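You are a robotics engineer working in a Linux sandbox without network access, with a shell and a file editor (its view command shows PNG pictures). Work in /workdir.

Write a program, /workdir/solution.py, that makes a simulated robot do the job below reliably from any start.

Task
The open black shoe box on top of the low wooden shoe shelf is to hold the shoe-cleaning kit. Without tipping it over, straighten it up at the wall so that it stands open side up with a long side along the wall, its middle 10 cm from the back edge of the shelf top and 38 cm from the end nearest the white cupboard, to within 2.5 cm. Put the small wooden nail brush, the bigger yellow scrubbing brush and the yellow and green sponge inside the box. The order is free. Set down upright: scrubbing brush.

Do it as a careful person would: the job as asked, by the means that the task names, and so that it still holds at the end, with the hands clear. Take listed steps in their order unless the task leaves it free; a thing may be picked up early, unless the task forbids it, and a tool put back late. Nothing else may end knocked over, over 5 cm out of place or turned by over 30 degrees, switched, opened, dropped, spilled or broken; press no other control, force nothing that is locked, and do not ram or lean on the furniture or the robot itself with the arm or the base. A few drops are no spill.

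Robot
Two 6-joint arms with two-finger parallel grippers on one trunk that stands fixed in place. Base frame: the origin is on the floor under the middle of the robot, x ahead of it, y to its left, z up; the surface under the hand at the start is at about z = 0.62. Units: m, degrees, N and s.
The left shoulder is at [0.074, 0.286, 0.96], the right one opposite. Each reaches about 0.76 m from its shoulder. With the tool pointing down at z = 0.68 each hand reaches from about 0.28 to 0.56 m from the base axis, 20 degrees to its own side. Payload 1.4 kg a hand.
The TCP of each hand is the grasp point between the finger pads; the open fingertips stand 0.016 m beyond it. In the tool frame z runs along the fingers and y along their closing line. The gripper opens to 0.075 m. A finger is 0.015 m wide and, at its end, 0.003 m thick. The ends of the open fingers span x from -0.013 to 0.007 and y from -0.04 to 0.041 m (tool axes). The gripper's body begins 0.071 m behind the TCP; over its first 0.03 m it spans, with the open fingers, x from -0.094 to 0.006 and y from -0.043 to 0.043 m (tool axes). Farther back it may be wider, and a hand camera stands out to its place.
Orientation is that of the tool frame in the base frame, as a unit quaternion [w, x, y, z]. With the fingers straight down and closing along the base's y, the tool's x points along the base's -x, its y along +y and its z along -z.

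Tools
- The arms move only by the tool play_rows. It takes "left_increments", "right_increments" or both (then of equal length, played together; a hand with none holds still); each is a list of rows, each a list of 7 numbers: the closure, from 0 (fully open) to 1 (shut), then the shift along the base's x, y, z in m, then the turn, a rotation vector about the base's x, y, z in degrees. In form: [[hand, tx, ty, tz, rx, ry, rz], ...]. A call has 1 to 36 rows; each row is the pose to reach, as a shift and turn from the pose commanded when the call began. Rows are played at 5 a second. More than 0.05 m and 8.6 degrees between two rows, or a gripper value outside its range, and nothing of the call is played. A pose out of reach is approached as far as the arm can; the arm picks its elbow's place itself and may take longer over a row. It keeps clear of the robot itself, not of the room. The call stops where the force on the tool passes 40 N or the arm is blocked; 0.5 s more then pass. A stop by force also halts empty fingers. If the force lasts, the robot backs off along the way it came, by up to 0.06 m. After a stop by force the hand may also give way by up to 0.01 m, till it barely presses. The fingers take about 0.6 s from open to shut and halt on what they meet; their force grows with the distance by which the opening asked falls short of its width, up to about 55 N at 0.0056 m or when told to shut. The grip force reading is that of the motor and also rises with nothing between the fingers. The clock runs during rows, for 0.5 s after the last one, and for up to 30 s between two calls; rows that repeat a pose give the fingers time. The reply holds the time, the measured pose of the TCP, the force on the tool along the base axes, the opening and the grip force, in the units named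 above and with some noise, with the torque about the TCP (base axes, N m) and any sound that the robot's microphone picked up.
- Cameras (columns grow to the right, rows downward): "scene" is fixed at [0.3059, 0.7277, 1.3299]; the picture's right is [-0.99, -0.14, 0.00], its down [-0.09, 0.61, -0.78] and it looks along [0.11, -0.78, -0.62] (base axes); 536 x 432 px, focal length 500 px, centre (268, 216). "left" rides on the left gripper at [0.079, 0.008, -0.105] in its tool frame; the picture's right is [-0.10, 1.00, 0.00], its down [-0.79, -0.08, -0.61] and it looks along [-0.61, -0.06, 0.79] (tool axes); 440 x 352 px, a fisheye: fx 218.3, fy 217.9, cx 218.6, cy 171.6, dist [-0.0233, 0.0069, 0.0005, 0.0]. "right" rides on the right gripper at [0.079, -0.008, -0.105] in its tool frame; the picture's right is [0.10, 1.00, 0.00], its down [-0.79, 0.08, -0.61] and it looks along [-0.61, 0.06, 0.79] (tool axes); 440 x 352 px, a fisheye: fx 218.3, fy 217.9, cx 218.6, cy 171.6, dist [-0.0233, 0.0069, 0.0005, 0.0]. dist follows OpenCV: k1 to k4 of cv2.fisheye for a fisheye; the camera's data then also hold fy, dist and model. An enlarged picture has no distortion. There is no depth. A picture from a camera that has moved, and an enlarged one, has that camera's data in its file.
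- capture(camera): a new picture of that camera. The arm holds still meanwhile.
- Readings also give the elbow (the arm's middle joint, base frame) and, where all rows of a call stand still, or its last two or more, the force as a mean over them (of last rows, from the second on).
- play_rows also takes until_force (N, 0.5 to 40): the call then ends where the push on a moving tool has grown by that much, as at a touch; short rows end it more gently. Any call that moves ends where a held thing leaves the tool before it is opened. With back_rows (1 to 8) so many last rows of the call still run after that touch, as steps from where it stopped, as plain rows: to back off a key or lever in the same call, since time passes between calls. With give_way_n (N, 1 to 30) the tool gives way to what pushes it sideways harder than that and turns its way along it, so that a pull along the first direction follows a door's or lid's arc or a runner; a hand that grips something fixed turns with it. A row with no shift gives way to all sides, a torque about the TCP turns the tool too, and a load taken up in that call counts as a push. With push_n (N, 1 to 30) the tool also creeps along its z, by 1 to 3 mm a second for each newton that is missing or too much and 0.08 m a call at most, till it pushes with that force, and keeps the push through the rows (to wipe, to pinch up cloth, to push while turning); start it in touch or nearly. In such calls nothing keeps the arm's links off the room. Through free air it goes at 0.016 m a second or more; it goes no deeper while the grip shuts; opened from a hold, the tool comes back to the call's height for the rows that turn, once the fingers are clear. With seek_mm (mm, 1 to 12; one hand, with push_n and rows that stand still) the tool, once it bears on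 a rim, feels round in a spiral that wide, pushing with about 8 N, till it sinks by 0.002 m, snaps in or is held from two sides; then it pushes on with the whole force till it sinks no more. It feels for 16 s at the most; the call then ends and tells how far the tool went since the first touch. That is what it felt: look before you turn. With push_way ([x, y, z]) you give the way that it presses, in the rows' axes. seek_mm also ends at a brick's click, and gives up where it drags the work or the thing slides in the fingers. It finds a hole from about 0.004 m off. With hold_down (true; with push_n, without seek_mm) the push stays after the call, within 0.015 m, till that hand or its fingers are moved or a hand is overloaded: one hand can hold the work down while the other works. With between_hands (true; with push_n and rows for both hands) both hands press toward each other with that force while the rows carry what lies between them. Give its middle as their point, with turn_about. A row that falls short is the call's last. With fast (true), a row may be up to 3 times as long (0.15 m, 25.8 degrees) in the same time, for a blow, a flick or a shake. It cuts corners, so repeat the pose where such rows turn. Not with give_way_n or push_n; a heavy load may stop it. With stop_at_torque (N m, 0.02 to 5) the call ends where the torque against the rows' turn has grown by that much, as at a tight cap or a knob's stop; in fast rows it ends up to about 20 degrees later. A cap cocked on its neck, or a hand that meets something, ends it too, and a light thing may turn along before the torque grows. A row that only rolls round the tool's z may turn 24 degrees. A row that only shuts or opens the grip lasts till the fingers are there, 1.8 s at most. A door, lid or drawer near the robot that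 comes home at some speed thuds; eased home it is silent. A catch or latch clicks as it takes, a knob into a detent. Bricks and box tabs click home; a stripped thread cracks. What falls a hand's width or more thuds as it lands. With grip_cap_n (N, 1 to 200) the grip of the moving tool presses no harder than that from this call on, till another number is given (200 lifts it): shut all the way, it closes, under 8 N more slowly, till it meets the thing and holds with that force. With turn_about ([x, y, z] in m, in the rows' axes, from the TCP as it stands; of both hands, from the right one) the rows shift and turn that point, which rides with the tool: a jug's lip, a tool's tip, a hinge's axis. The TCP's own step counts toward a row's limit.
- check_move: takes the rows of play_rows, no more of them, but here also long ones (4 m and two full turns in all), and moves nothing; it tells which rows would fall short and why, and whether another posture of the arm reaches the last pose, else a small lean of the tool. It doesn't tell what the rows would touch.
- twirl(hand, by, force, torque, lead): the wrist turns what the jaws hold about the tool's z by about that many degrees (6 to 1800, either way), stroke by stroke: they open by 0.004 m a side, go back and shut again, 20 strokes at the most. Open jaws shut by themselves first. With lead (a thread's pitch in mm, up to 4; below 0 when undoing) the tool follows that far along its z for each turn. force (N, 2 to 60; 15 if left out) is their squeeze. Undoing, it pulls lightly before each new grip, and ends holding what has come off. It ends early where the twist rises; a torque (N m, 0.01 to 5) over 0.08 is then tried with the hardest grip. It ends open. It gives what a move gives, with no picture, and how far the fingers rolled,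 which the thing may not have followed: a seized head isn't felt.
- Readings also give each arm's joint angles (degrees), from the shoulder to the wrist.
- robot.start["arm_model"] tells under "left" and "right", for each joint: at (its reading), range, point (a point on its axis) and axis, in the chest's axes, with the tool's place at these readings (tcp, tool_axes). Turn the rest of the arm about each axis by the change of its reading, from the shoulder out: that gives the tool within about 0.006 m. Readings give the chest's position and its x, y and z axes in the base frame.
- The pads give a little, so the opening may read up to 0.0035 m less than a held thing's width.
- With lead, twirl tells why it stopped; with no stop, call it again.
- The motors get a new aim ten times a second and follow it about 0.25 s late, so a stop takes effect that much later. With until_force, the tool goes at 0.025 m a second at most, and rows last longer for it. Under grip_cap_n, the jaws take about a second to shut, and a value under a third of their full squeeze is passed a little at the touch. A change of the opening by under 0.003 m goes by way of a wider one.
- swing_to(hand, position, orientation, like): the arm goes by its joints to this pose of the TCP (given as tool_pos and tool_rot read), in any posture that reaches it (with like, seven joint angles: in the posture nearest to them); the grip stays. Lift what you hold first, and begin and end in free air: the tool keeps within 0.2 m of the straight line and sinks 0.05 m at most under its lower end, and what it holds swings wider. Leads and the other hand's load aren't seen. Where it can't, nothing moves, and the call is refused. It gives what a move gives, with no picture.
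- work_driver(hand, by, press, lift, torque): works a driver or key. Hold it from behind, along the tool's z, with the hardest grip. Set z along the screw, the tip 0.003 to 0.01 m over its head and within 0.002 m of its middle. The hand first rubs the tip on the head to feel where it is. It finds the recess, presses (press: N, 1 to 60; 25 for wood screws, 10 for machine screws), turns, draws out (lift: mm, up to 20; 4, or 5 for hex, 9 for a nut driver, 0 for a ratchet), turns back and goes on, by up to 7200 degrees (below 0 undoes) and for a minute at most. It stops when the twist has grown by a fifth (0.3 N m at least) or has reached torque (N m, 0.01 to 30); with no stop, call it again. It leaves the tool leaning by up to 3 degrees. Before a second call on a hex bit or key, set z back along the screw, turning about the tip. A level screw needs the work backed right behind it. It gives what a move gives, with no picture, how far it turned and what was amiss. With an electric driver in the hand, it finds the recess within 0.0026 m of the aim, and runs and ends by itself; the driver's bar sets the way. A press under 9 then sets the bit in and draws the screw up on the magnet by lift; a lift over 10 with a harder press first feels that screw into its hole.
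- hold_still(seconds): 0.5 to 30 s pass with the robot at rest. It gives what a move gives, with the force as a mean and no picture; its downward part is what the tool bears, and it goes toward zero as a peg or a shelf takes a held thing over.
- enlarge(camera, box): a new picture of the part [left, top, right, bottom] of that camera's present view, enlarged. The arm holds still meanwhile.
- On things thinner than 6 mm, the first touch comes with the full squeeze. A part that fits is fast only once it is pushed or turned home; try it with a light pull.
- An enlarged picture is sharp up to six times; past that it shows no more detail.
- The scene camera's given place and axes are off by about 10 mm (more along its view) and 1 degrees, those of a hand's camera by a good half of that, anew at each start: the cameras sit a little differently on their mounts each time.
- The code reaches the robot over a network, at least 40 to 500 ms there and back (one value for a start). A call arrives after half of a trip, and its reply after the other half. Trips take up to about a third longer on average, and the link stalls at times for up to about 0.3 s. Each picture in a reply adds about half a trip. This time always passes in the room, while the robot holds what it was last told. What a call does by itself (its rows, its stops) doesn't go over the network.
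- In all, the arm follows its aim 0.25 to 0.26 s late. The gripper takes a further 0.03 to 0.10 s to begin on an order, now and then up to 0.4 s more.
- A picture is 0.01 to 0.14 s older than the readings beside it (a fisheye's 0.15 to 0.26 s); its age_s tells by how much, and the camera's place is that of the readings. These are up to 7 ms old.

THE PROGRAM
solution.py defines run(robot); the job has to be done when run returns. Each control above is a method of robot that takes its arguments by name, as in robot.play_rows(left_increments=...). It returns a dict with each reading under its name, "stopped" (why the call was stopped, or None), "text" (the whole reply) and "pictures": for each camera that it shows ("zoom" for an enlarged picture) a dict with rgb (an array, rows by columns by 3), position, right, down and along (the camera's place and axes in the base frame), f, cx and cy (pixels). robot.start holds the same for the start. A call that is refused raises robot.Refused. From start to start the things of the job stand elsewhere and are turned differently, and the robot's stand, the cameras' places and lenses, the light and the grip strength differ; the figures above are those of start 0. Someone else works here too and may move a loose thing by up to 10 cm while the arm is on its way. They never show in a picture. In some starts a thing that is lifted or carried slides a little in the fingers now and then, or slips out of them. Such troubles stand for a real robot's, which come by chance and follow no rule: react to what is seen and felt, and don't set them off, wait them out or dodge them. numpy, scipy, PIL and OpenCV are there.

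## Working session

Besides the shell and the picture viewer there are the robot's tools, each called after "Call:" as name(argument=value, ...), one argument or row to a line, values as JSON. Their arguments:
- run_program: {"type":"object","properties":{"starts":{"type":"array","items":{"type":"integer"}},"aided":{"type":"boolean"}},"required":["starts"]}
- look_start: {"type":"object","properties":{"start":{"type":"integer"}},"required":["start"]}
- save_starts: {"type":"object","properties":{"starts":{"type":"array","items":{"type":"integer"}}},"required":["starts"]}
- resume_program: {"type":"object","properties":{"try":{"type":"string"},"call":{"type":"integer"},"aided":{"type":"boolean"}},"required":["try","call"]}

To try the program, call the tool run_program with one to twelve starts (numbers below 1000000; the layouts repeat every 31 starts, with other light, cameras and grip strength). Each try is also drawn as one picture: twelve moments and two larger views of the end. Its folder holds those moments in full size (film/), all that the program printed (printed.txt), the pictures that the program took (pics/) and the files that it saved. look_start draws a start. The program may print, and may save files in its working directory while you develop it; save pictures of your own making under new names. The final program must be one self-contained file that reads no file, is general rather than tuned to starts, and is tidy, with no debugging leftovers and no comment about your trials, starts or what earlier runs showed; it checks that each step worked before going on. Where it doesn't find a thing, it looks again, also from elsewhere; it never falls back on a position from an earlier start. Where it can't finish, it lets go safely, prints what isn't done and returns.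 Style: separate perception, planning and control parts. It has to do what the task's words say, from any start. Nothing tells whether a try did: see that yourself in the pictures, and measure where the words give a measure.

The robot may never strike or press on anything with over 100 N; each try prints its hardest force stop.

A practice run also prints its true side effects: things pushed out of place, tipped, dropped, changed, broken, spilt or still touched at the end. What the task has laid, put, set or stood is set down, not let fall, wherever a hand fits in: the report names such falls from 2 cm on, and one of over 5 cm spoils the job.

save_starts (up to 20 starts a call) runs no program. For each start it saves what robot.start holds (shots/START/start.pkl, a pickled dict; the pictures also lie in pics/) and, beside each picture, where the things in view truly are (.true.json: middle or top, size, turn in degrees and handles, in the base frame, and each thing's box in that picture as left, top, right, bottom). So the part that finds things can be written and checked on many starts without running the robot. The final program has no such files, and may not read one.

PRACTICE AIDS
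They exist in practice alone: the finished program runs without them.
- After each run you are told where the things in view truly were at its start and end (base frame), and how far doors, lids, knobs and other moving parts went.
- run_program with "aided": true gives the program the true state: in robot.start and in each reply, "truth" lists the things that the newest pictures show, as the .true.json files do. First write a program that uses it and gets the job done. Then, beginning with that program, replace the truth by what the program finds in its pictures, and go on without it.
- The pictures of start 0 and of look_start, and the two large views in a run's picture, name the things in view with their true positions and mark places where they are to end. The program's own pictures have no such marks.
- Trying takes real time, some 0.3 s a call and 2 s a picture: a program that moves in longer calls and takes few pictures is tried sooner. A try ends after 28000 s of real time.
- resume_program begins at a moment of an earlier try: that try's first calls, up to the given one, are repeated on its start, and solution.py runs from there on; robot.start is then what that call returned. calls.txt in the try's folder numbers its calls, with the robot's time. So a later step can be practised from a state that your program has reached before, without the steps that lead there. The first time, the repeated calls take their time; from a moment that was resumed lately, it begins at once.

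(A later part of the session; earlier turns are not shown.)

```bash
cd /workdir; ls . dev runs | head -120; cat dev/p0_head.py
```

```text
.:
dev
pics
runs
shots
solution.py
start0
view

dev:
collect.py
common.py
dbgdraw.py
feat.py
mont.py
ov.py
p0_head.py
p1_perception.py
p2_planning.py
proto.py
stats.py
summ.py
t_dims.py
t_dims2.py
t_perc.py
t_plan.py
z1.py

runs:
002_start3
003_start11
003_start4
004_start0
004_start1
004_start10
004_start12
004_start13
004_start14
004_start19
004_start2
004_start5
004_start6
004_start7
004_start9
"""Pack the shoe-cleaning kit into the shoe box and square the box up at the wall.

Perception  fits the edges of shelf and box in the hand cameras' pictures, which also tells
            where each hand truly is, and finds the things by their coloured outlines.
Planning    samples grips, places and box slides, and keeps those in reach with most room.
Control     plays the moves, corrects them by the readings and checks every step.

Lengths are in metres and angles in degrees; poses are 4 x 4 matrices in the base frame.
"""
from dataclasses import dataclass, field, replace

import cv2
import numpy as np
from scipy.linalg import block_diag
from scipy.ndimage import map_coordinates
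from scipy.spatial.transform import Rotation

# ======================================================================================
# Geometry and the model of the scene
# ======================================================================================

SIDES = {"left": 1, "right": -1}

SHELF_Z = 0.62
SHELF_SIZE = (0.318, 0.748)         # depth, length
SHELF_PLINTH = 0.06
BOX_SIZE = (0.188, 0.308)           # across and along the wall, when it stands straight
BOX_CARD = 0.004
RIM_Z = SHELF_Z + 0.116
GOAL_FROM_BACK, GOAL_FROM_END = 0.10, 0.38
FULL_OPENING = 0.075


def pose(position=(0, 0, 0), rotation=np.eye(3)):
    """One pose or a stack of them."""
    position, rotation = np.asarray(position, float), np.asarray(rotation, float)
    result = np.zeros(np.broadcast_shapes(position.shape[:-1], rotation.shape[:-2]) + (4, 4))
    result[..., :3, :3], result[..., :3, 3], result[..., 3, 3] = rotation, position, 1
    return result


def turn(axis, degrees):
    """Rotation matrices about the axis 'x', 'y' or 'z'."""
    vectors = np.multiply.outer(np.radians(degrees), np.eye(3)["xyz".index(axis)])
    return Rotation.from_rotvec(vectors.reshape(-1, 3)).as_matrix().reshape(vectors.shape + (3,))


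def standing(x, y, yaw, z=SHELF_Z):
    """Poses of something that stands level."""
    return pose(np.stack(np.broadcast_arrays(x, y, z), -1), turn("z", yaw))


def shifted(frame, shift, rotation_vector=(0, 0, 0)):
    """The frame moved along the base's axes and turned about its own origin."""
    rotation = Rotation.from_rotvec(rotation_vector, degrees=True).as_matrix()
    return pose(frame[..., :3, 3] + shift, rotation @ frame[..., :3, :3])


def difference(start, end):
    """Shift and rotation vector, six numbers, that take one pose to another."""
    rotation = Rotation.from_matrix(end[:3, :3] @ start[:3, :3].T)
    return np.r_[end[:3, 3] - start[:3, 3], rotation.as_rotvec(degrees=True)]


def transform(frame, points):
    return np.asarray(points) @ np.swapaxes(frame[..., :3, :3], -1, -2) + frame[..., None, :3, 3]


def yaw_of(frame):
    return np.degrees(np.arctan2(frame[..., 1, 0], frame[..., 0, 0]))


def wrapped(degrees, period=360):
    return (degrees + period / 2) % period - period / 2


def unit(vectors):
    return vectors / np.maximum(np.linalg.norm(vectors, axis=-1, keepdims=True), 1e-12)


def grid(*axes):
    """Every combination of the values, as one flat array for each axis."""
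    return [values.ravel() for values in np.meshgrid(*axes, indexing="ij")]


@dataclass
class Block:
    """A cuboid between two corners in its frame."""
    frame: np.ndarray
    low: tuple
    high: tuple

    @classmethod
    def centred(cls, frame, size, bottom, top):
        return cls(frame, (-size[0] / 2, -size[1] / 2, bottom), (size[0] / 2, size[1] / 2, top))

    def local(self, points):
        return (points - self.frame[:3, 3]) @ self.frame[:3, :3]

    def distance(self, points):
        """Distance of points from the block, below zero inside it."""
        local = self.local(points)
        beyond = np.maximum(self.low - local, local - self.high)
        return np.linalg.norm(np.maximum(beyond, 0), axis=-1) + np.minimum(beyond.max(-1), 0)

    def entry(self, eye, points):
        """Where the sight lines to points enter the block: 1 at the point, inf if they miss."""
        origin = self.local(eye)
        way = self.local(points) - origin + 1e-12
        first, second = (self.low - origin) / way, (self.high - origin) / way
        near, far = np.minimum(first, second).max(-1), np.maximum(first, second).min(-1)
        return np.where((near < far) & (far > 0), near, np.inf)


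def shelf_block(shelf):
    return Block.centred(shelf, SHELF_SIZE, SHELF_PLINTH - SHELF_Z, 0)


def box_block(box):
    return Block.centred(box, BOX_SIZE, 0, RIM_Z - SHELF_Z)


def ring(length, width, radius, z, middle=0.0):
    """Points round a level rectangle with rounded corners."""
    angle = np.radians(np.arange(7.5, 360, 15))
    way = np.c_[np.cos(angle), np.sin(angle)]
    flat = np.sign(way) * (np.array([length, width]) / 2 - radius) + radius * way
    return np.c_[flat + (middle, 0), np.full(len(angle), z)]


@dataclass(eq=False)
class Shape:
    """A thing in one way of resting; its x runs along its length, its z up from its foot."""
    name: str
    colour: str
    outline: list                   # points on each convex part that has this colour
    parts: list                     # corners of the cuboids that it fills
    grip: tuple = (0, 0, 0)         # where the TCP takes it
    width: float = 0.0              # between the fingers there
    squeeze: float = 0.0            # N
    upright: bool = True

    @property
    def height(self):
        return max(high[2] for _, high in self.parts)


def solid(*rings):
    return np.vstack([ring(*numbers) for numbers in rings])


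SPONGE = Shape(
    "sponge", "green",
    [solid((0.093, 0.063, 0.009, 0.026), (0.093, 0.063, 0.009, 0.031))],
    [((-0.047, -0.032, 0), (0.047, 0.032, 0.032))],
    grip=(0, 0, 0.022), width=0.064, squeeze=12)
NAIL_BRUSH = Shape(
    "nail brush", "beech",
    [solid((0.095, 0.035, 0.012, 0.018), (0.095, 0.035, 0.012, 0.029), (0.087, 0.028, 0.009, 0.034))],
    [((-0.0475, -0.018, 0), (0.0475, 0.018, 0.034))],
    grip=(0, 0, 0.024), width=0.036, squeeze=40)
SCRUBBER = Shape(
    "scrubbing brush", "yellow",
    [solid(*[(length, width, radius, z, middle) for z in (0.024, 0.032)
             for length, width, radius, middle in (
                 (0.04, 0.048, 0.01, -0.06), (0.063, 0.063, 0.0315, 0.038), (0.029, 0.029, 0.0145, 0.066))]),
     solid(*[(length, width, 0.45 * width, z, -0.0095) for length, width, z in (
         (0.131, 0.0255, 0.032), (0.131, 0.0255, 0.055), (0.124, 0.0255, 0.069),
         (0.107, 0.0255, 0.078), (0.075, 0.015, 0.0835))])],
    [((-0.081, -0.026, 0), (0, 0.026, 0.034)), ((0, -0.031, 0), (0.058, 0.031, 0.034)),
     ((0.058, -0.012, 0), (0.081, 0.012, 0.034)), ((-0.072, -0.013, 0.034), (0.053, 0.013, 0.084))],
    grip=(-0.004, 0, 0.072), width=0.026, squeeze=50)
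TIN = Shape(
    "polish tin", "green",
    [solid((0.075, 0.075, 0.0375, 0.015), (0.075, 0.075, 0.0375, 0.022))],
    [((-0.036, -0.02, 0), (0.036, 0.02, 0.023)), ((-0.02, -0.036, 0), (0.02, 0.036, 0.023))])

SHAPES = [SCRUBBER, SPONGE, TIN, NAIL_BRUSH]
KIT = [SPONGE.name, NAIL_BRUSH.name, SCRUBBER.name]


@dataclass
class Thing:
    shape: Shape
    frame: np.ndarray
    score: float = 1.0              # share of its outline that was seen

    @property
    def position(self):
        return self.frame[:3, 3]

    def blocks(self):
        return [Block(self.frame, low, high) for low, high in self.shape.parts]


@dataclass
class Scene:
    shelf: np.ndarray               # the middle of its top
    box: np.ndarray = None          # the middle of its foot
    things: dict = field(default_factory=dict)

    def goal(self):
        """The box's place: the wall lies ahead of the robot, the cupboard to its left."""
        return self.shelf @ pose((SHELF_SIZE[0] / 2 - GOAL_FROM_BACK,
                                  SHELF_SIZE[1] / 2 - GOAL_FROM_END, 0))

    def in_box(self, points):
        local = box_block(self.box).local(points)
        return (np.abs(local[..., :2]) < np.array(BOX_SIZE) / 2).all(-1)
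```

```bash
cd /workdir; cat dev/p1_perception.py
```

```text
# ======================================================================================
# Perception
# ======================================================================================

class NotSeen(Exception):
    """The pictures do not show what was looked for."""


def sample(layer, pixels):
    return map_coordinates(np.asarray(layer, np.float32), [pixels[..., 1], pixels[..., 0]], order=1)


def ramp(values, zero, one):
    return np.clip((values - zero) / (one - zero), 0, 1)


def grown(mask, pixels):
    disc = cv2.getStructuringElement(cv2.MORPH_ELLIPSE, (2 * pixels + 1,) * 2)
    return cv2.dilate(mask.astype(np.uint8), disc) > 0


class HandCamera:
    """A hand's fisheye, calibrated on a picture of its open fingers before the bare wall."""

    FINGERTIPS = np.array([[0.0065, -0.039, 0.0155], [0.0065, 0.039, 0.0155]])

    def __init__(self, picture, tool):
        self.focal = np.array([picture["f"], picture["fy"]])
        self.centre = np.array([picture["cx"], picture["cy"]])
        self.distortion = np.r_[np.asarray(picture["dist"])[::-1], 1]
        axes = np.column_stack([picture["right"], picture["down"], picture["along"]])
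        given = pose(picture["position"], Rotation.from_matrix(axes).as_matrix())
        self.mount = np.linalg.inv(tool) @ given

        rgb = cv2.GaussianBlur(picture["rgb"].astype(np.float32), (0, 0), 0.7)
        column, row = self.project(self.mount, self.FINGERTIPS).mean(0).astype(int)
        self.white = np.median(rgb[row - 20:row + 60, column - 25:column + 25], axis=(0, 1))
        light = (rgb / self.white).mean(2)
        self._fit_mount(light)
        self.clear = self._clear_pixels(light)

    def project(self, frame, points):
        local = (points - frame[:3, 3]) @ frame[:3, :3]
        angle = np.arctan2(np.hypot(local[..., 0], local[..., 1]), local[..., 2])
        radius = angle * np.polyval(self.distortion, angle ** 2)
        return self.centre + self.focal * unit(local[..., :2]) * radius[..., None]

    @staticmethod
    def _find_tip(light, expected, zoom=4):
        """The pixel where the dark finger near the expected pixel ends."""
        corner = expected.astype(int) - (35, 35)
        patch = light[corner[1]:corner[1] + 75, corner[0]:corner[0] + 70]
        patch = cv2.resize(patch, None, fx=zoom, fy=zoom, interpolation=cv2.INTER_CUBIC)
        wall = cv2.morphologyEx(patch, cv2.MORPH_CLOSE, np.ones((1, 60 * zoom + 1), np.uint8))
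        count, labels, stats, _ = cv2.connectedComponentsWithStats(
            (patch < 0.68 * wall).astype(np.uint8))
        if count < 2:
            raise NotSeen("the fingertips")
        rows, columns = np.nonzero(labels == 1 + stats[1:, cv2.CC_STAT_AREA].argmax())
        if rows.min() == 0:
            raise NotSeen("the fingertips")
        tip = np.array([columns[rows < rows.min() + 2 * zoom].mean(), rows.min()])
        return corner + (tip + 0.5) / zoom - 0.5

    def _fit_mount(self, light):
        """Move the camera on its mount until the fingertips show where they are seen."""
        given = self.mount
        seen = [self._find_tip(light, pixel) for pixel in self.project(given, self.FINGERTIPS)]

        def misfit(change):
            mount = shifted(given, change[:3], change[3:])
            return (self.project(mount, self.FINGERTIPS) - seen).ravel()

        change = np.zeros(6)
        for _ in range(4):
            change = improve(misfit, change, np.zeros(6), [0.005] * 3 + [0.5] * 3, noise=0.5)
        self.mount = shifted(given, change[:3], change[3:])

    def _clear_pixels(self, light):
        """Pixels that show the room, and neither the gripper nor the lens's dark rim."""
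        rows, columns = np.indices(light.shape)
        top = self.project(self.mount, self.FINGERTIPS)[:, 1].min() - 3
        in_lens = np.hypot(columns - self.centre[0], rows - self.centre[1]) < self.focal[0]
        gripper = np.maximum.accumulate((light < 0.55) & (rows > top) & in_lens, axis=0)
        return in_lens & ~grown(gripper, 4)


def improve(misfit, values, prior, spread, noise, outlier=np.inf):
    """One robust Gauss-Newton step on pixel misfits, with a Gaussian prior on the values."""
    spread = np.asarray(spread, float)
    now = misfit(values)
    nudges = 0.01 * np.diag(spread)
    slopes = np.column_stack([misfit(values + nudge) - now for nudge in nudges]) / 0.01
    step = np.zeros(len(values))
    for _ in range(8):
        weights = 1 / (1 + ((now + slopes @ step) / outlier) ** 2) / noise ** 2
        step = -np.linalg.solve((slopes.T * weights) @ slopes + np.eye(len(values)),
                                (slopes.T * weights) @ now + (values - prior) / spread)
    return values + step * spread


class View:
    """One picture as colour layers, with the error of the tool's reading when it was taken."""

    def __init__(self, camera, rgb, reading, error):
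        self.camera, self.reading, self.error = camera, reading, np.array(error, float)
        self.clear = camera.clear.copy()
        smooth = cv2.GaussianBlur(rgb.astype(np.float32), (0, 0), 0.8) / camera.white
        red, green, blue = np.moveaxis(smooth, 2, 0)
        orange = red - blue
        self.warmth = orange / (red + blue + 0.15)          # high on wood and bare cardboard
        self.even_warmth = orange / (cv2.dilate(red + blue, np.ones((7, 7))) + 0.15)
        redness = (red - green) / (red + green + 0.15)
        greenness = ramp(green - red + 0.5 * (green - blue), -0.02, 0.14) * (redness < 0)
        yellowness = ramp(self.warmth - 2 * np.abs(redness), 0.04, 0.22)
        self.coloured = (greenness > 0.6) | (yellowness > 0.55)
        wooden = (self.warmth > 0.1) & ~grown(self.coloured, 1)
        self.layers = {
            "green": ramp(redness, 0.04, -0.18),
            "yellow": yellowness,
            "beech": 2.5 * np.log(np.where(wooden, np.maximum(orange, 0.04), 0.04)),
        }
        self.likely = {
            "green": redness < -0.1,
            "yellow": yellowness > 0.5,
            "beech": wooden & (self.warmth + redness > 0.26),
        }

    def frame(self, error=None):
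        error = self.error if error is None else error
        return shifted(self.reading, error[:3], error[3:]) @ self.camera.mount

    @property
    def eye(self):
        return self.frame()[:3, 3]

    def project(self, points, error=None):
        return self.camera.project(self.frame(error), points)

    def covered_by(self, points):
        """Mask of the pixels within the hull of the points."""
        mask = np.zeros(self.clear.shape, np.uint8)
        pixels = np.clip(self.project(points), -1000, 1000).astype(np.int32)
        return cv2.fillConvexPoly(mask, cv2.convexHull(pixels), 1) > 0


def find_steps(layer, usable, pixels, inward, reach):
    """Along each inward direction, the nearby place where the layer rises most, and that rise."""
    offsets = np.arange(-reach - 2, reach + 2.1, 0.5)
    line = pixels[:, None] + offsets[:, None] * inward[:, None]
    values, free = sample(layer, line), sample(usable, line) > 0.99
    rise = (values[:, 6:-2] - values[:, 2:-6]) * (free[:, 8:] & free[:, :-8])
    offsets, rows = offsets[4:-4], np.arange(len(pixels))
    best = 1 + (rise * np.exp(-0.5 * (offsets / reach) ** 2))[:, 1:-1].argmax(1)
    before, peak, after = (rise[rows, best + k] for k in (-1, 0, 1))
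    fine = 0.25 * (before - after) / np.minimum(before - 2 * peak + after, -1e-6)
    return pixels + (offsets[best] + np.clip(fine, -1, 1))[:, None] * inward, peak


# ---------------------------------------------------------------- the shelf and the box

def block_edges(block, eye, hollow, count):
    """Points on a block's twelve edges, each point's way to the warm side, and which edges show.

    The shelf shows as one warm silhouette; the hollow box as black outer walls round a
    warm inside. The block's frame may be a stack of poses.
    """
    (x0, y0, z0), (x1, y1, z1) = block.low, block.high
    corners = np.array([[x1, y0], [x1, y1], [x0, y1], [x0, y0]])
    top, foot = (np.c_[corners, np.full(4, z)] for z in (z1, z0))
    starts = np.vstack([top, foot, top])
    ends = np.vstack([np.roll(top, -1, 0), np.roll(foot, -1, 0), foot])
    share = (np.arange(count)[:, None] + 0.5) / count
    points = starts[:, None] + share * (ends - starts)[:, None]

    local = transform(np.linalg.inv(block.frame), [eye])
    x, y = local[..., 0], local[..., 1]
    facing = np.concatenate([x - x1, y - y1, x0 - x, y0 - y], -1)
    beside = np.roll(facing, 1, -1)
    at_outline = (facing > 0) != (beside > 0)
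    if hollow:
        shown = [np.abs(facing) > 0.02, facing > 0.02,
                 at_outline & (np.maximum(facing, beside) > 0.05)]
    else:
        shown = [facing <= 0, facing > 0, at_outline]
    across = unit(np.cross(starts - local, ends - local))
    middles = np.c_[np.zeros((12, 2)), np.repeat([z1, z0, z1], 4)]
    inward = np.sign((across * (middles - local)).sum(-1, keepdims=True))
    warm = across * inward * (np.repeat([1, -1, -1], 4)[:, None] if hollow else 1)
    warm = np.repeat(warm @ np.swapaxes(block.frame[..., :3, :3], -1, -2), count, -2)
    return (transform(block.frame, points.reshape(-1, 3)), warm,
            np.repeat(np.concatenate(shown, -1), count, -1))


def edge_contrast(view, block, hollow):
    """For each of the block's poses, how well its edges part warm from cold in the picture."""
    points, warm, shown = block_edges(block, view.eye, hollow, 8)
    aside = 0.02 * np.linalg.norm(points - view.eye, axis=-1, keepdims=True) * warm
    layer = np.where(view.clear & ~view.coloured, ramp(view.warmth, 0.05, 0.14), np.nan)
    steps = sample(layer, view.project(points + aside)) - sample(layer, view.project(points - aside))
    size = np.subtract(block.high, block.low)
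    lengths = np.repeat([size[1], size[0]] * 4 + [size[2] / 3] * 4, 8)
    return (np.nan_to_num(steps) * shown * lengths).sum(-1)


def search_block(views, make_block, hollow, frames):
    """Of many poses of the shelf or the box, the one that suits the pictures best."""
    scores = [sum(edge_contrast(view, make_block(part), hollow) for view in views)
              for part in np.array_split(frames, 1 + len(frames) // 1000)]
    return frames[np.concatenate(scores).argmax()]


@dataclass
class EdgeMatches:
    """Points on a block's edges that a picture should show, and where it shows them."""
    edge: np.ndarray
    points: np.ndarray              # in the block's frame
    inward: np.ndarray
    pixels: np.ndarray
    found: np.ndarray

    def misfit(self, view, frame, error=None):
        expected = view.project(transform(frame, self.points), error)
        return ((expected - self.pixels) * self.inward).sum(1)


def match_edges(view, scene, hollow, reach, count=40):
    """Look for the box's (hollow) or the shelf's edges within reach pixels of their place."""
    eye, shelf = view.eye, shelf_block(scene.shelf)
    block = box_block(scene.box) if hollow else shelf
    points, warm, shown = block_edges(block, eye, hollow, count)
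    edge = np.repeat(np.arange(12), count)
    if hollow:
        open_behind = ((shelf.entry(eye, points - 0.008 * warm) == np.inf)
                       | (block.entry(eye, points - 0.002 * warm) < np.inf))
        wood_beside = shelf.entry(eye, points + 0.008 * warm) < np.inf
        shown &= np.where(edge < 4, open_behind, wood_beside)
    elif scene.box is not None:
        for side in (-0.006, 0.006):
            shown &= box_block(scene.box).entry(eye, points + side * warm) > 1

    usable = view.clear & ~grown(view.coloured, 3)
    pixels = view.project(points)
    travelled = np.r_[0, np.cumsum(np.linalg.norm(np.diff(pixels, axis=0), axis=1))]
    shown &= np.diff(travelled // 4, prepend=-1) > 0
    shown &= sample(~grown(~usable, 3), pixels) > 0.99
    points, pixels, edge = points[shown], pixels[shown], edge[shown]
    inward = unit(view.project(points + 0.001 * warm[shown]) - pixels)
    layer = view.even_warmth if reach < 7 else view.warmth
    pixels, rise = find_steps(layer, usable, pixels, inward, reach)
    inside, outside = (sample(view.warmth, pixels + side * inward) for side in (3, -3))
    found = (rise > 0.015) & (inside > 0.08) & (outside < 0.13) & (inside - outside > 0.05)
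    return EdgeMatches(edge, block.local(points), inward, pixels, found)


def align(views, scene, reaches, hand_spread, shelf_spread, box_spread):
    """Fit the views' errors and the poses of shelf and box to the edges in the pictures.

    Each spread, a length and an angle, says how far those may be from where they are believed.
    """
    believed = [scene.shelf] if scene.box is None else [scene.shelf, scene.box]
    prior = np.concatenate([np.zeros(6)] + [view.error for view in views])
    spread = np.concatenate([np.repeat(shelf_spread, (2, 1)), np.repeat(box_spread, (2, 1))]
                            + [np.repeat(hand_spread, 3)] * len(views))

    def unpack(values):
        frames = [shifted(frame, (x, y, 0), (0, 0, yaw))
                  for frame, (x, y, yaw) in zip(believed, values[:6].reshape(2, 3))]
        return frames, values[6:].reshape(-1, 6)

    def misfit(values):
        frames, errors = unpack(values)
        return np.concatenate([match.misfit(view, frame, error)[match.found]
                               for view, error, pair in zip(views, errors, matches)
                               for frame, match in zip(frames, pair)])

    values = prior
    for reach in reaches:
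        matches = [[match_edges(view, scene, hollow, reach) for hollow in range(len(believed))]
                   for view in views]
        values = improve(misfit, values, prior, spread, noise=reach / 2, outlier=reach / 4)
        frames, errors = unpack(values)
        scene.shelf, scene.box = (frames + [None])[:2]
        for view, error in zip(views, errors):
            view.error = error


def edge_agreement(views, scene, hollow):
    """Shares of the expected edge points that the pictures bear out: overall, and on the worst edge."""
    edges = []
    for view in views:
        match = match_edges(view, scene, hollow, 3)
        good = match.found & (np.abs(match.misfit(view, scene.box if hollow else scene.shelf)) < 2)
        edges += [good[match.edge == edge] for edge in range(12)]
    every = np.concatenate(edges)
    return (every.sum() / max(len(every), 20),
            min((good.mean() for good in edges if len(good) >= 6), default=0))


FIXED = (1e-5, 1e-3)
WIDE_SEARCH, NARROW_SEARCH = (24, 16, 10, 6, 4, 3), (8, 5, 3, 3)


def locate_shelf(views):
    """A first scene, from pictures whose poses may be several degrees off."""
    x, y, yaw = grid(np.arange(0.3, 0.68, 0.012), np.arange(-0.3, 0.3, 0.012), (-6, -3, 0, 3, 6))
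    found = []
    for view in views:
        alone = Scene(search_block([view], shelf_block, False, standing(x, y, yaw)))
        align([view], alone, WIDE_SEARCH, (0.004, 3), (0.05, 3), FIXED)
        found.append(alone.shelf)
    eyes = np.array([shelf_block(shelf).local(view.eye) for view, shelf in zip(views, found)])
    middle = np.mean([view.eye for view in views] - eyes, axis=0)
    scene = Scene(standing(middle[0], middle[1], 0))
    for view, shelf in zip(views, found):
        tool = shifted(view.reading, view.error[:3], view.error[3:])
        view.error = difference(view.reading, scene.shelf @ np.linalg.inv(shelf) @ tool)
    locate_box(views, scene)
    for view in views:
        view.error[:3] = 0
    align(views, scene, WIDE_SEARCH, (0.004, 3), (0.05, 0.5), (0.05, 5))
    if min(edge_agreement([view], scene, False)[0] for view in views) < 0.5:
        raise NotSeen("the shelf")
    return scene


def locate_box(views, scene):
    """Search the whole shelf top for the box."""
    x, y, yaw = grid(np.arange(-0.15, 0.085, 0.013), np.arange(-0.26, 0.26, 0.013),
                     np.arange(-90, 90, 7.5))
    scene.box = search_block(views, box_block, True, scene.shelf @ standing(x, y, yaw, 0))
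    align(views, scene, (12,) + NARROW_SEARCH, (0.003, 1.5), FIXED, (0.03, 6))
    if edge_agreement(views, scene, True)[0] < 0.6:
        raise NotSeen("the box")


def track(views, scene):
    """Refit the views and the box near where they are believed. False if the box is not there."""
    align(views, scene, (12, 8), (0.003, 1.5), FIXED, (0.002, 0.5))
    align(views, scene, NARROW_SEARCH, (0.002, 1.0), FIXED, (0.01, 3))
    overall, worst = edge_agreement(views, scene, True)
    return overall > 0.7 and worst > 0.2


# ---------------------------------------------------------------- the things

def hull_samples(flat, count):
    """Even samples round the hull of 2D points: weights of those points, and inward normals."""
    order = cv2.convexHull(flat.astype(np.float32), returnPoints=False).ravel()
    following = np.roll(order, -1)
    sides = flat[following] - flat[order]
    lengths = np.linalg.norm(sides, axis=1)
    along = (np.arange(count) + 0.5) / count * lengths.sum()
    side = np.searchsorted(np.cumsum(lengths), along)
    rest = (np.cumsum(lengths)[side] - along) / lengths[side]
    weights = np.zeros((count, len(flat)))
    weights[np.arange(count), order[side]] = rest
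    weights[np.arange(count), following[side]] = 1 - rest
    normals = unit(sides[side] @ [[0, 1], [-1, 0]])
    inward = np.sign(((flat.mean(0) - weights @ flat) * normals).sum(1, keepdims=True))
    return weights, normals * inward


def silhouette(parts, count):
    """As hull_samples, round several overlapping hulls; the weights cover all their points."""
    weights, inward = zip(*(hull_samples(flat, count) for flat in parts))
    owner = np.repeat(np.arange(len(parts)), count)
    weights, inward = block_diag(*weights), np.vstack(inward)
    rim = weights @ np.vstack(parts)
    outer = np.ones(len(rim), bool)
    for part in range(len(parts)):
        own = owner == part
        outer &= own | (((rim[:, None] - rim[own]) * inward[own]).sum(2) < 0).any(1)
    return weights[outer], inward[outer]


def rough_places(view, scene, shape, visible, count=3, cell=0.003, pad=36):
    """The likeliest places of a shape, by the contrast round its outline in a view from above."""
    xs = scene.shelf[0, 3] + np.arange(-0.19 - pad * cell, 0.19 + pad * cell, cell)
    ys = scene.shelf[1, 3] + np.arange(-0.40 - pad * cell, 0.40 + pad * cell, cell)
    level = SHELF_Z + shape.outline[0][:, 2].mean()
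    pixels = view.project(np.stack(grid(xs, ys, level), -1).reshape(len(xs), len(ys), 3))
    seen = sample(visible, pixels) > 0.99
    layer, likely = (np.where(seen, sample(image[shape.colour], pixels), np.float32("nan"))
                     for image in (view.layers, view.likely))

    def at(image, offset):
        i, j = pad + np.round(offset / cell).astype(int)
        return image[i:i + len(xs) - 2 * pad, j:j + len(ys) - 2 * pad]

    weights, inward = silhouette([part[:, :2] / cell for part in shape.outline], 28)
    rim = weights @ np.vstack(shape.outline)[:, :2]
    yaws = np.arange(0, 180, 10)
    scores = []
    for spin in turn("z", yaws)[:, :2, :2]:
        score = 0
        for point, way in zip(rim @ spin.T, inward @ spin.T):
            step = at(layer, point + 0.005 * way) - at(layer, point - 0.006 * way)
            vote = np.clip(step, -0.6, 0.6) + 0.4 * at(likely, point + 0.009 * way)
            score += np.where(np.isnan(vote), np.float32(0.3), vote)
        scores.append(score / len(rim))
    best, best_yaw = np.max(scores, 0), yaws[np.argmax(scores, 0)]
    places = []
    while len(places) < count and best.max() > 0.42:
        i, j = np.unravel_index(best.argmax(), best.shape)
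        places.append((xs[i + pad], ys[j + pad], best_yaw[i, j]))
        cv2.circle(best, (int(j), int(i)), int(0.02 / cell), 0, -1)
    return places


def fit_thing(view, scene, shape, visible, place):
    """Fit a shape's outline to the picture, starting from a place (x, y, yaw)."""
    floor = SHELF_Z + BOX_CARD * scene.in_box(np.r_[place[:2], SHELF_Z])
    camera = view.frame()

    def outline(values):
        frame = standing(*values, floor)
        return [view.camera.project(camera, transform(frame, part)) for part in shape.outline]

    def misfit(values):
        return ((weights @ np.vstack(outline(values)) - pixels) * inward).sum(1)[found]

    place = np.array(place, float)
    for reach in (12, 9, 6, 4, 3, 3):
        weights, inward = silhouette(outline(place), 50)
        rim = weights @ np.vstack(outline(place))
        pixels, rise = find_steps(view.layers[shape.colour], visible, rim, inward, reach)
        found = rise > 0.12
        place = improve(misfit, place, place, (0.01, 0.01, 10), noise=2, outlier=reach / 3)
    shown = np.all([sample(visible, rim + side * inward) > 0.99 for side in (-2, 2)], 0)
    likely = sample(view.likely[shape.colour], rim + 3 * inward)[shown]
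    agreed = np.sum(np.abs(misfit(place))[shown[found]] < 2)
    score = agreed / (0.7 * shown.sum() + 0.3 * len(rim)) * ramp(shown.mean(), 0.2, 0.5)
    return Thing(shape, standing(*place, floor), score * ramp(likely.sum() / (1 + len(likely)), 0.2, 0.7))


def find_things(view, scene, names, least_score=0.62):
    """The named things, and others of their colours, as far as the picture shows them."""
    visible = view.clear & ~box_wall_mask(view, scene)
    colours = {shape.colour for shape in SHAPES if shape.name in names}
    fits = [fit_thing(view, scene, shape, visible, (x, y, yaw + flip))
            for shape in SHAPES if shape.colour in colours
            for x, y, yaw in rough_places(view, scene, shape, visible)
            for flip in ((0, 180) if len(shape.outline) > 1 else (0,))]
    things = {}
    for thing in sorted(fits, key=lambda fit: -fit.score):
        apart = all(block.distance(thing.position) > 0.008
                    for other in things.values() for block in other.blocks())
        if thing.score >= least_score and apart:
            things.setdefault(thing.shape.name, thing)
    return things


def box_wall_mask(view, scene):
    """Pixels that show the outside of the box."""
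    block = box_block(scene.box)
    points, _, shown = block_edges(block, view.eye, True, 20)
    pixels = np.clip(view.project(points), -1000, 1000).reshape(12, 20, 2).round().astype(np.int32)
    mask = np.zeros(view.clear.shape, np.uint8)
    for wall in np.flatnonzero(shown.reshape(12, 20)[4:8, 0]):
        cv2.fillPoly(mask, [np.vstack([pixels[wall], pixels[4 + wall, ::-1]])], 1)
    return grown(mask, 1)
```

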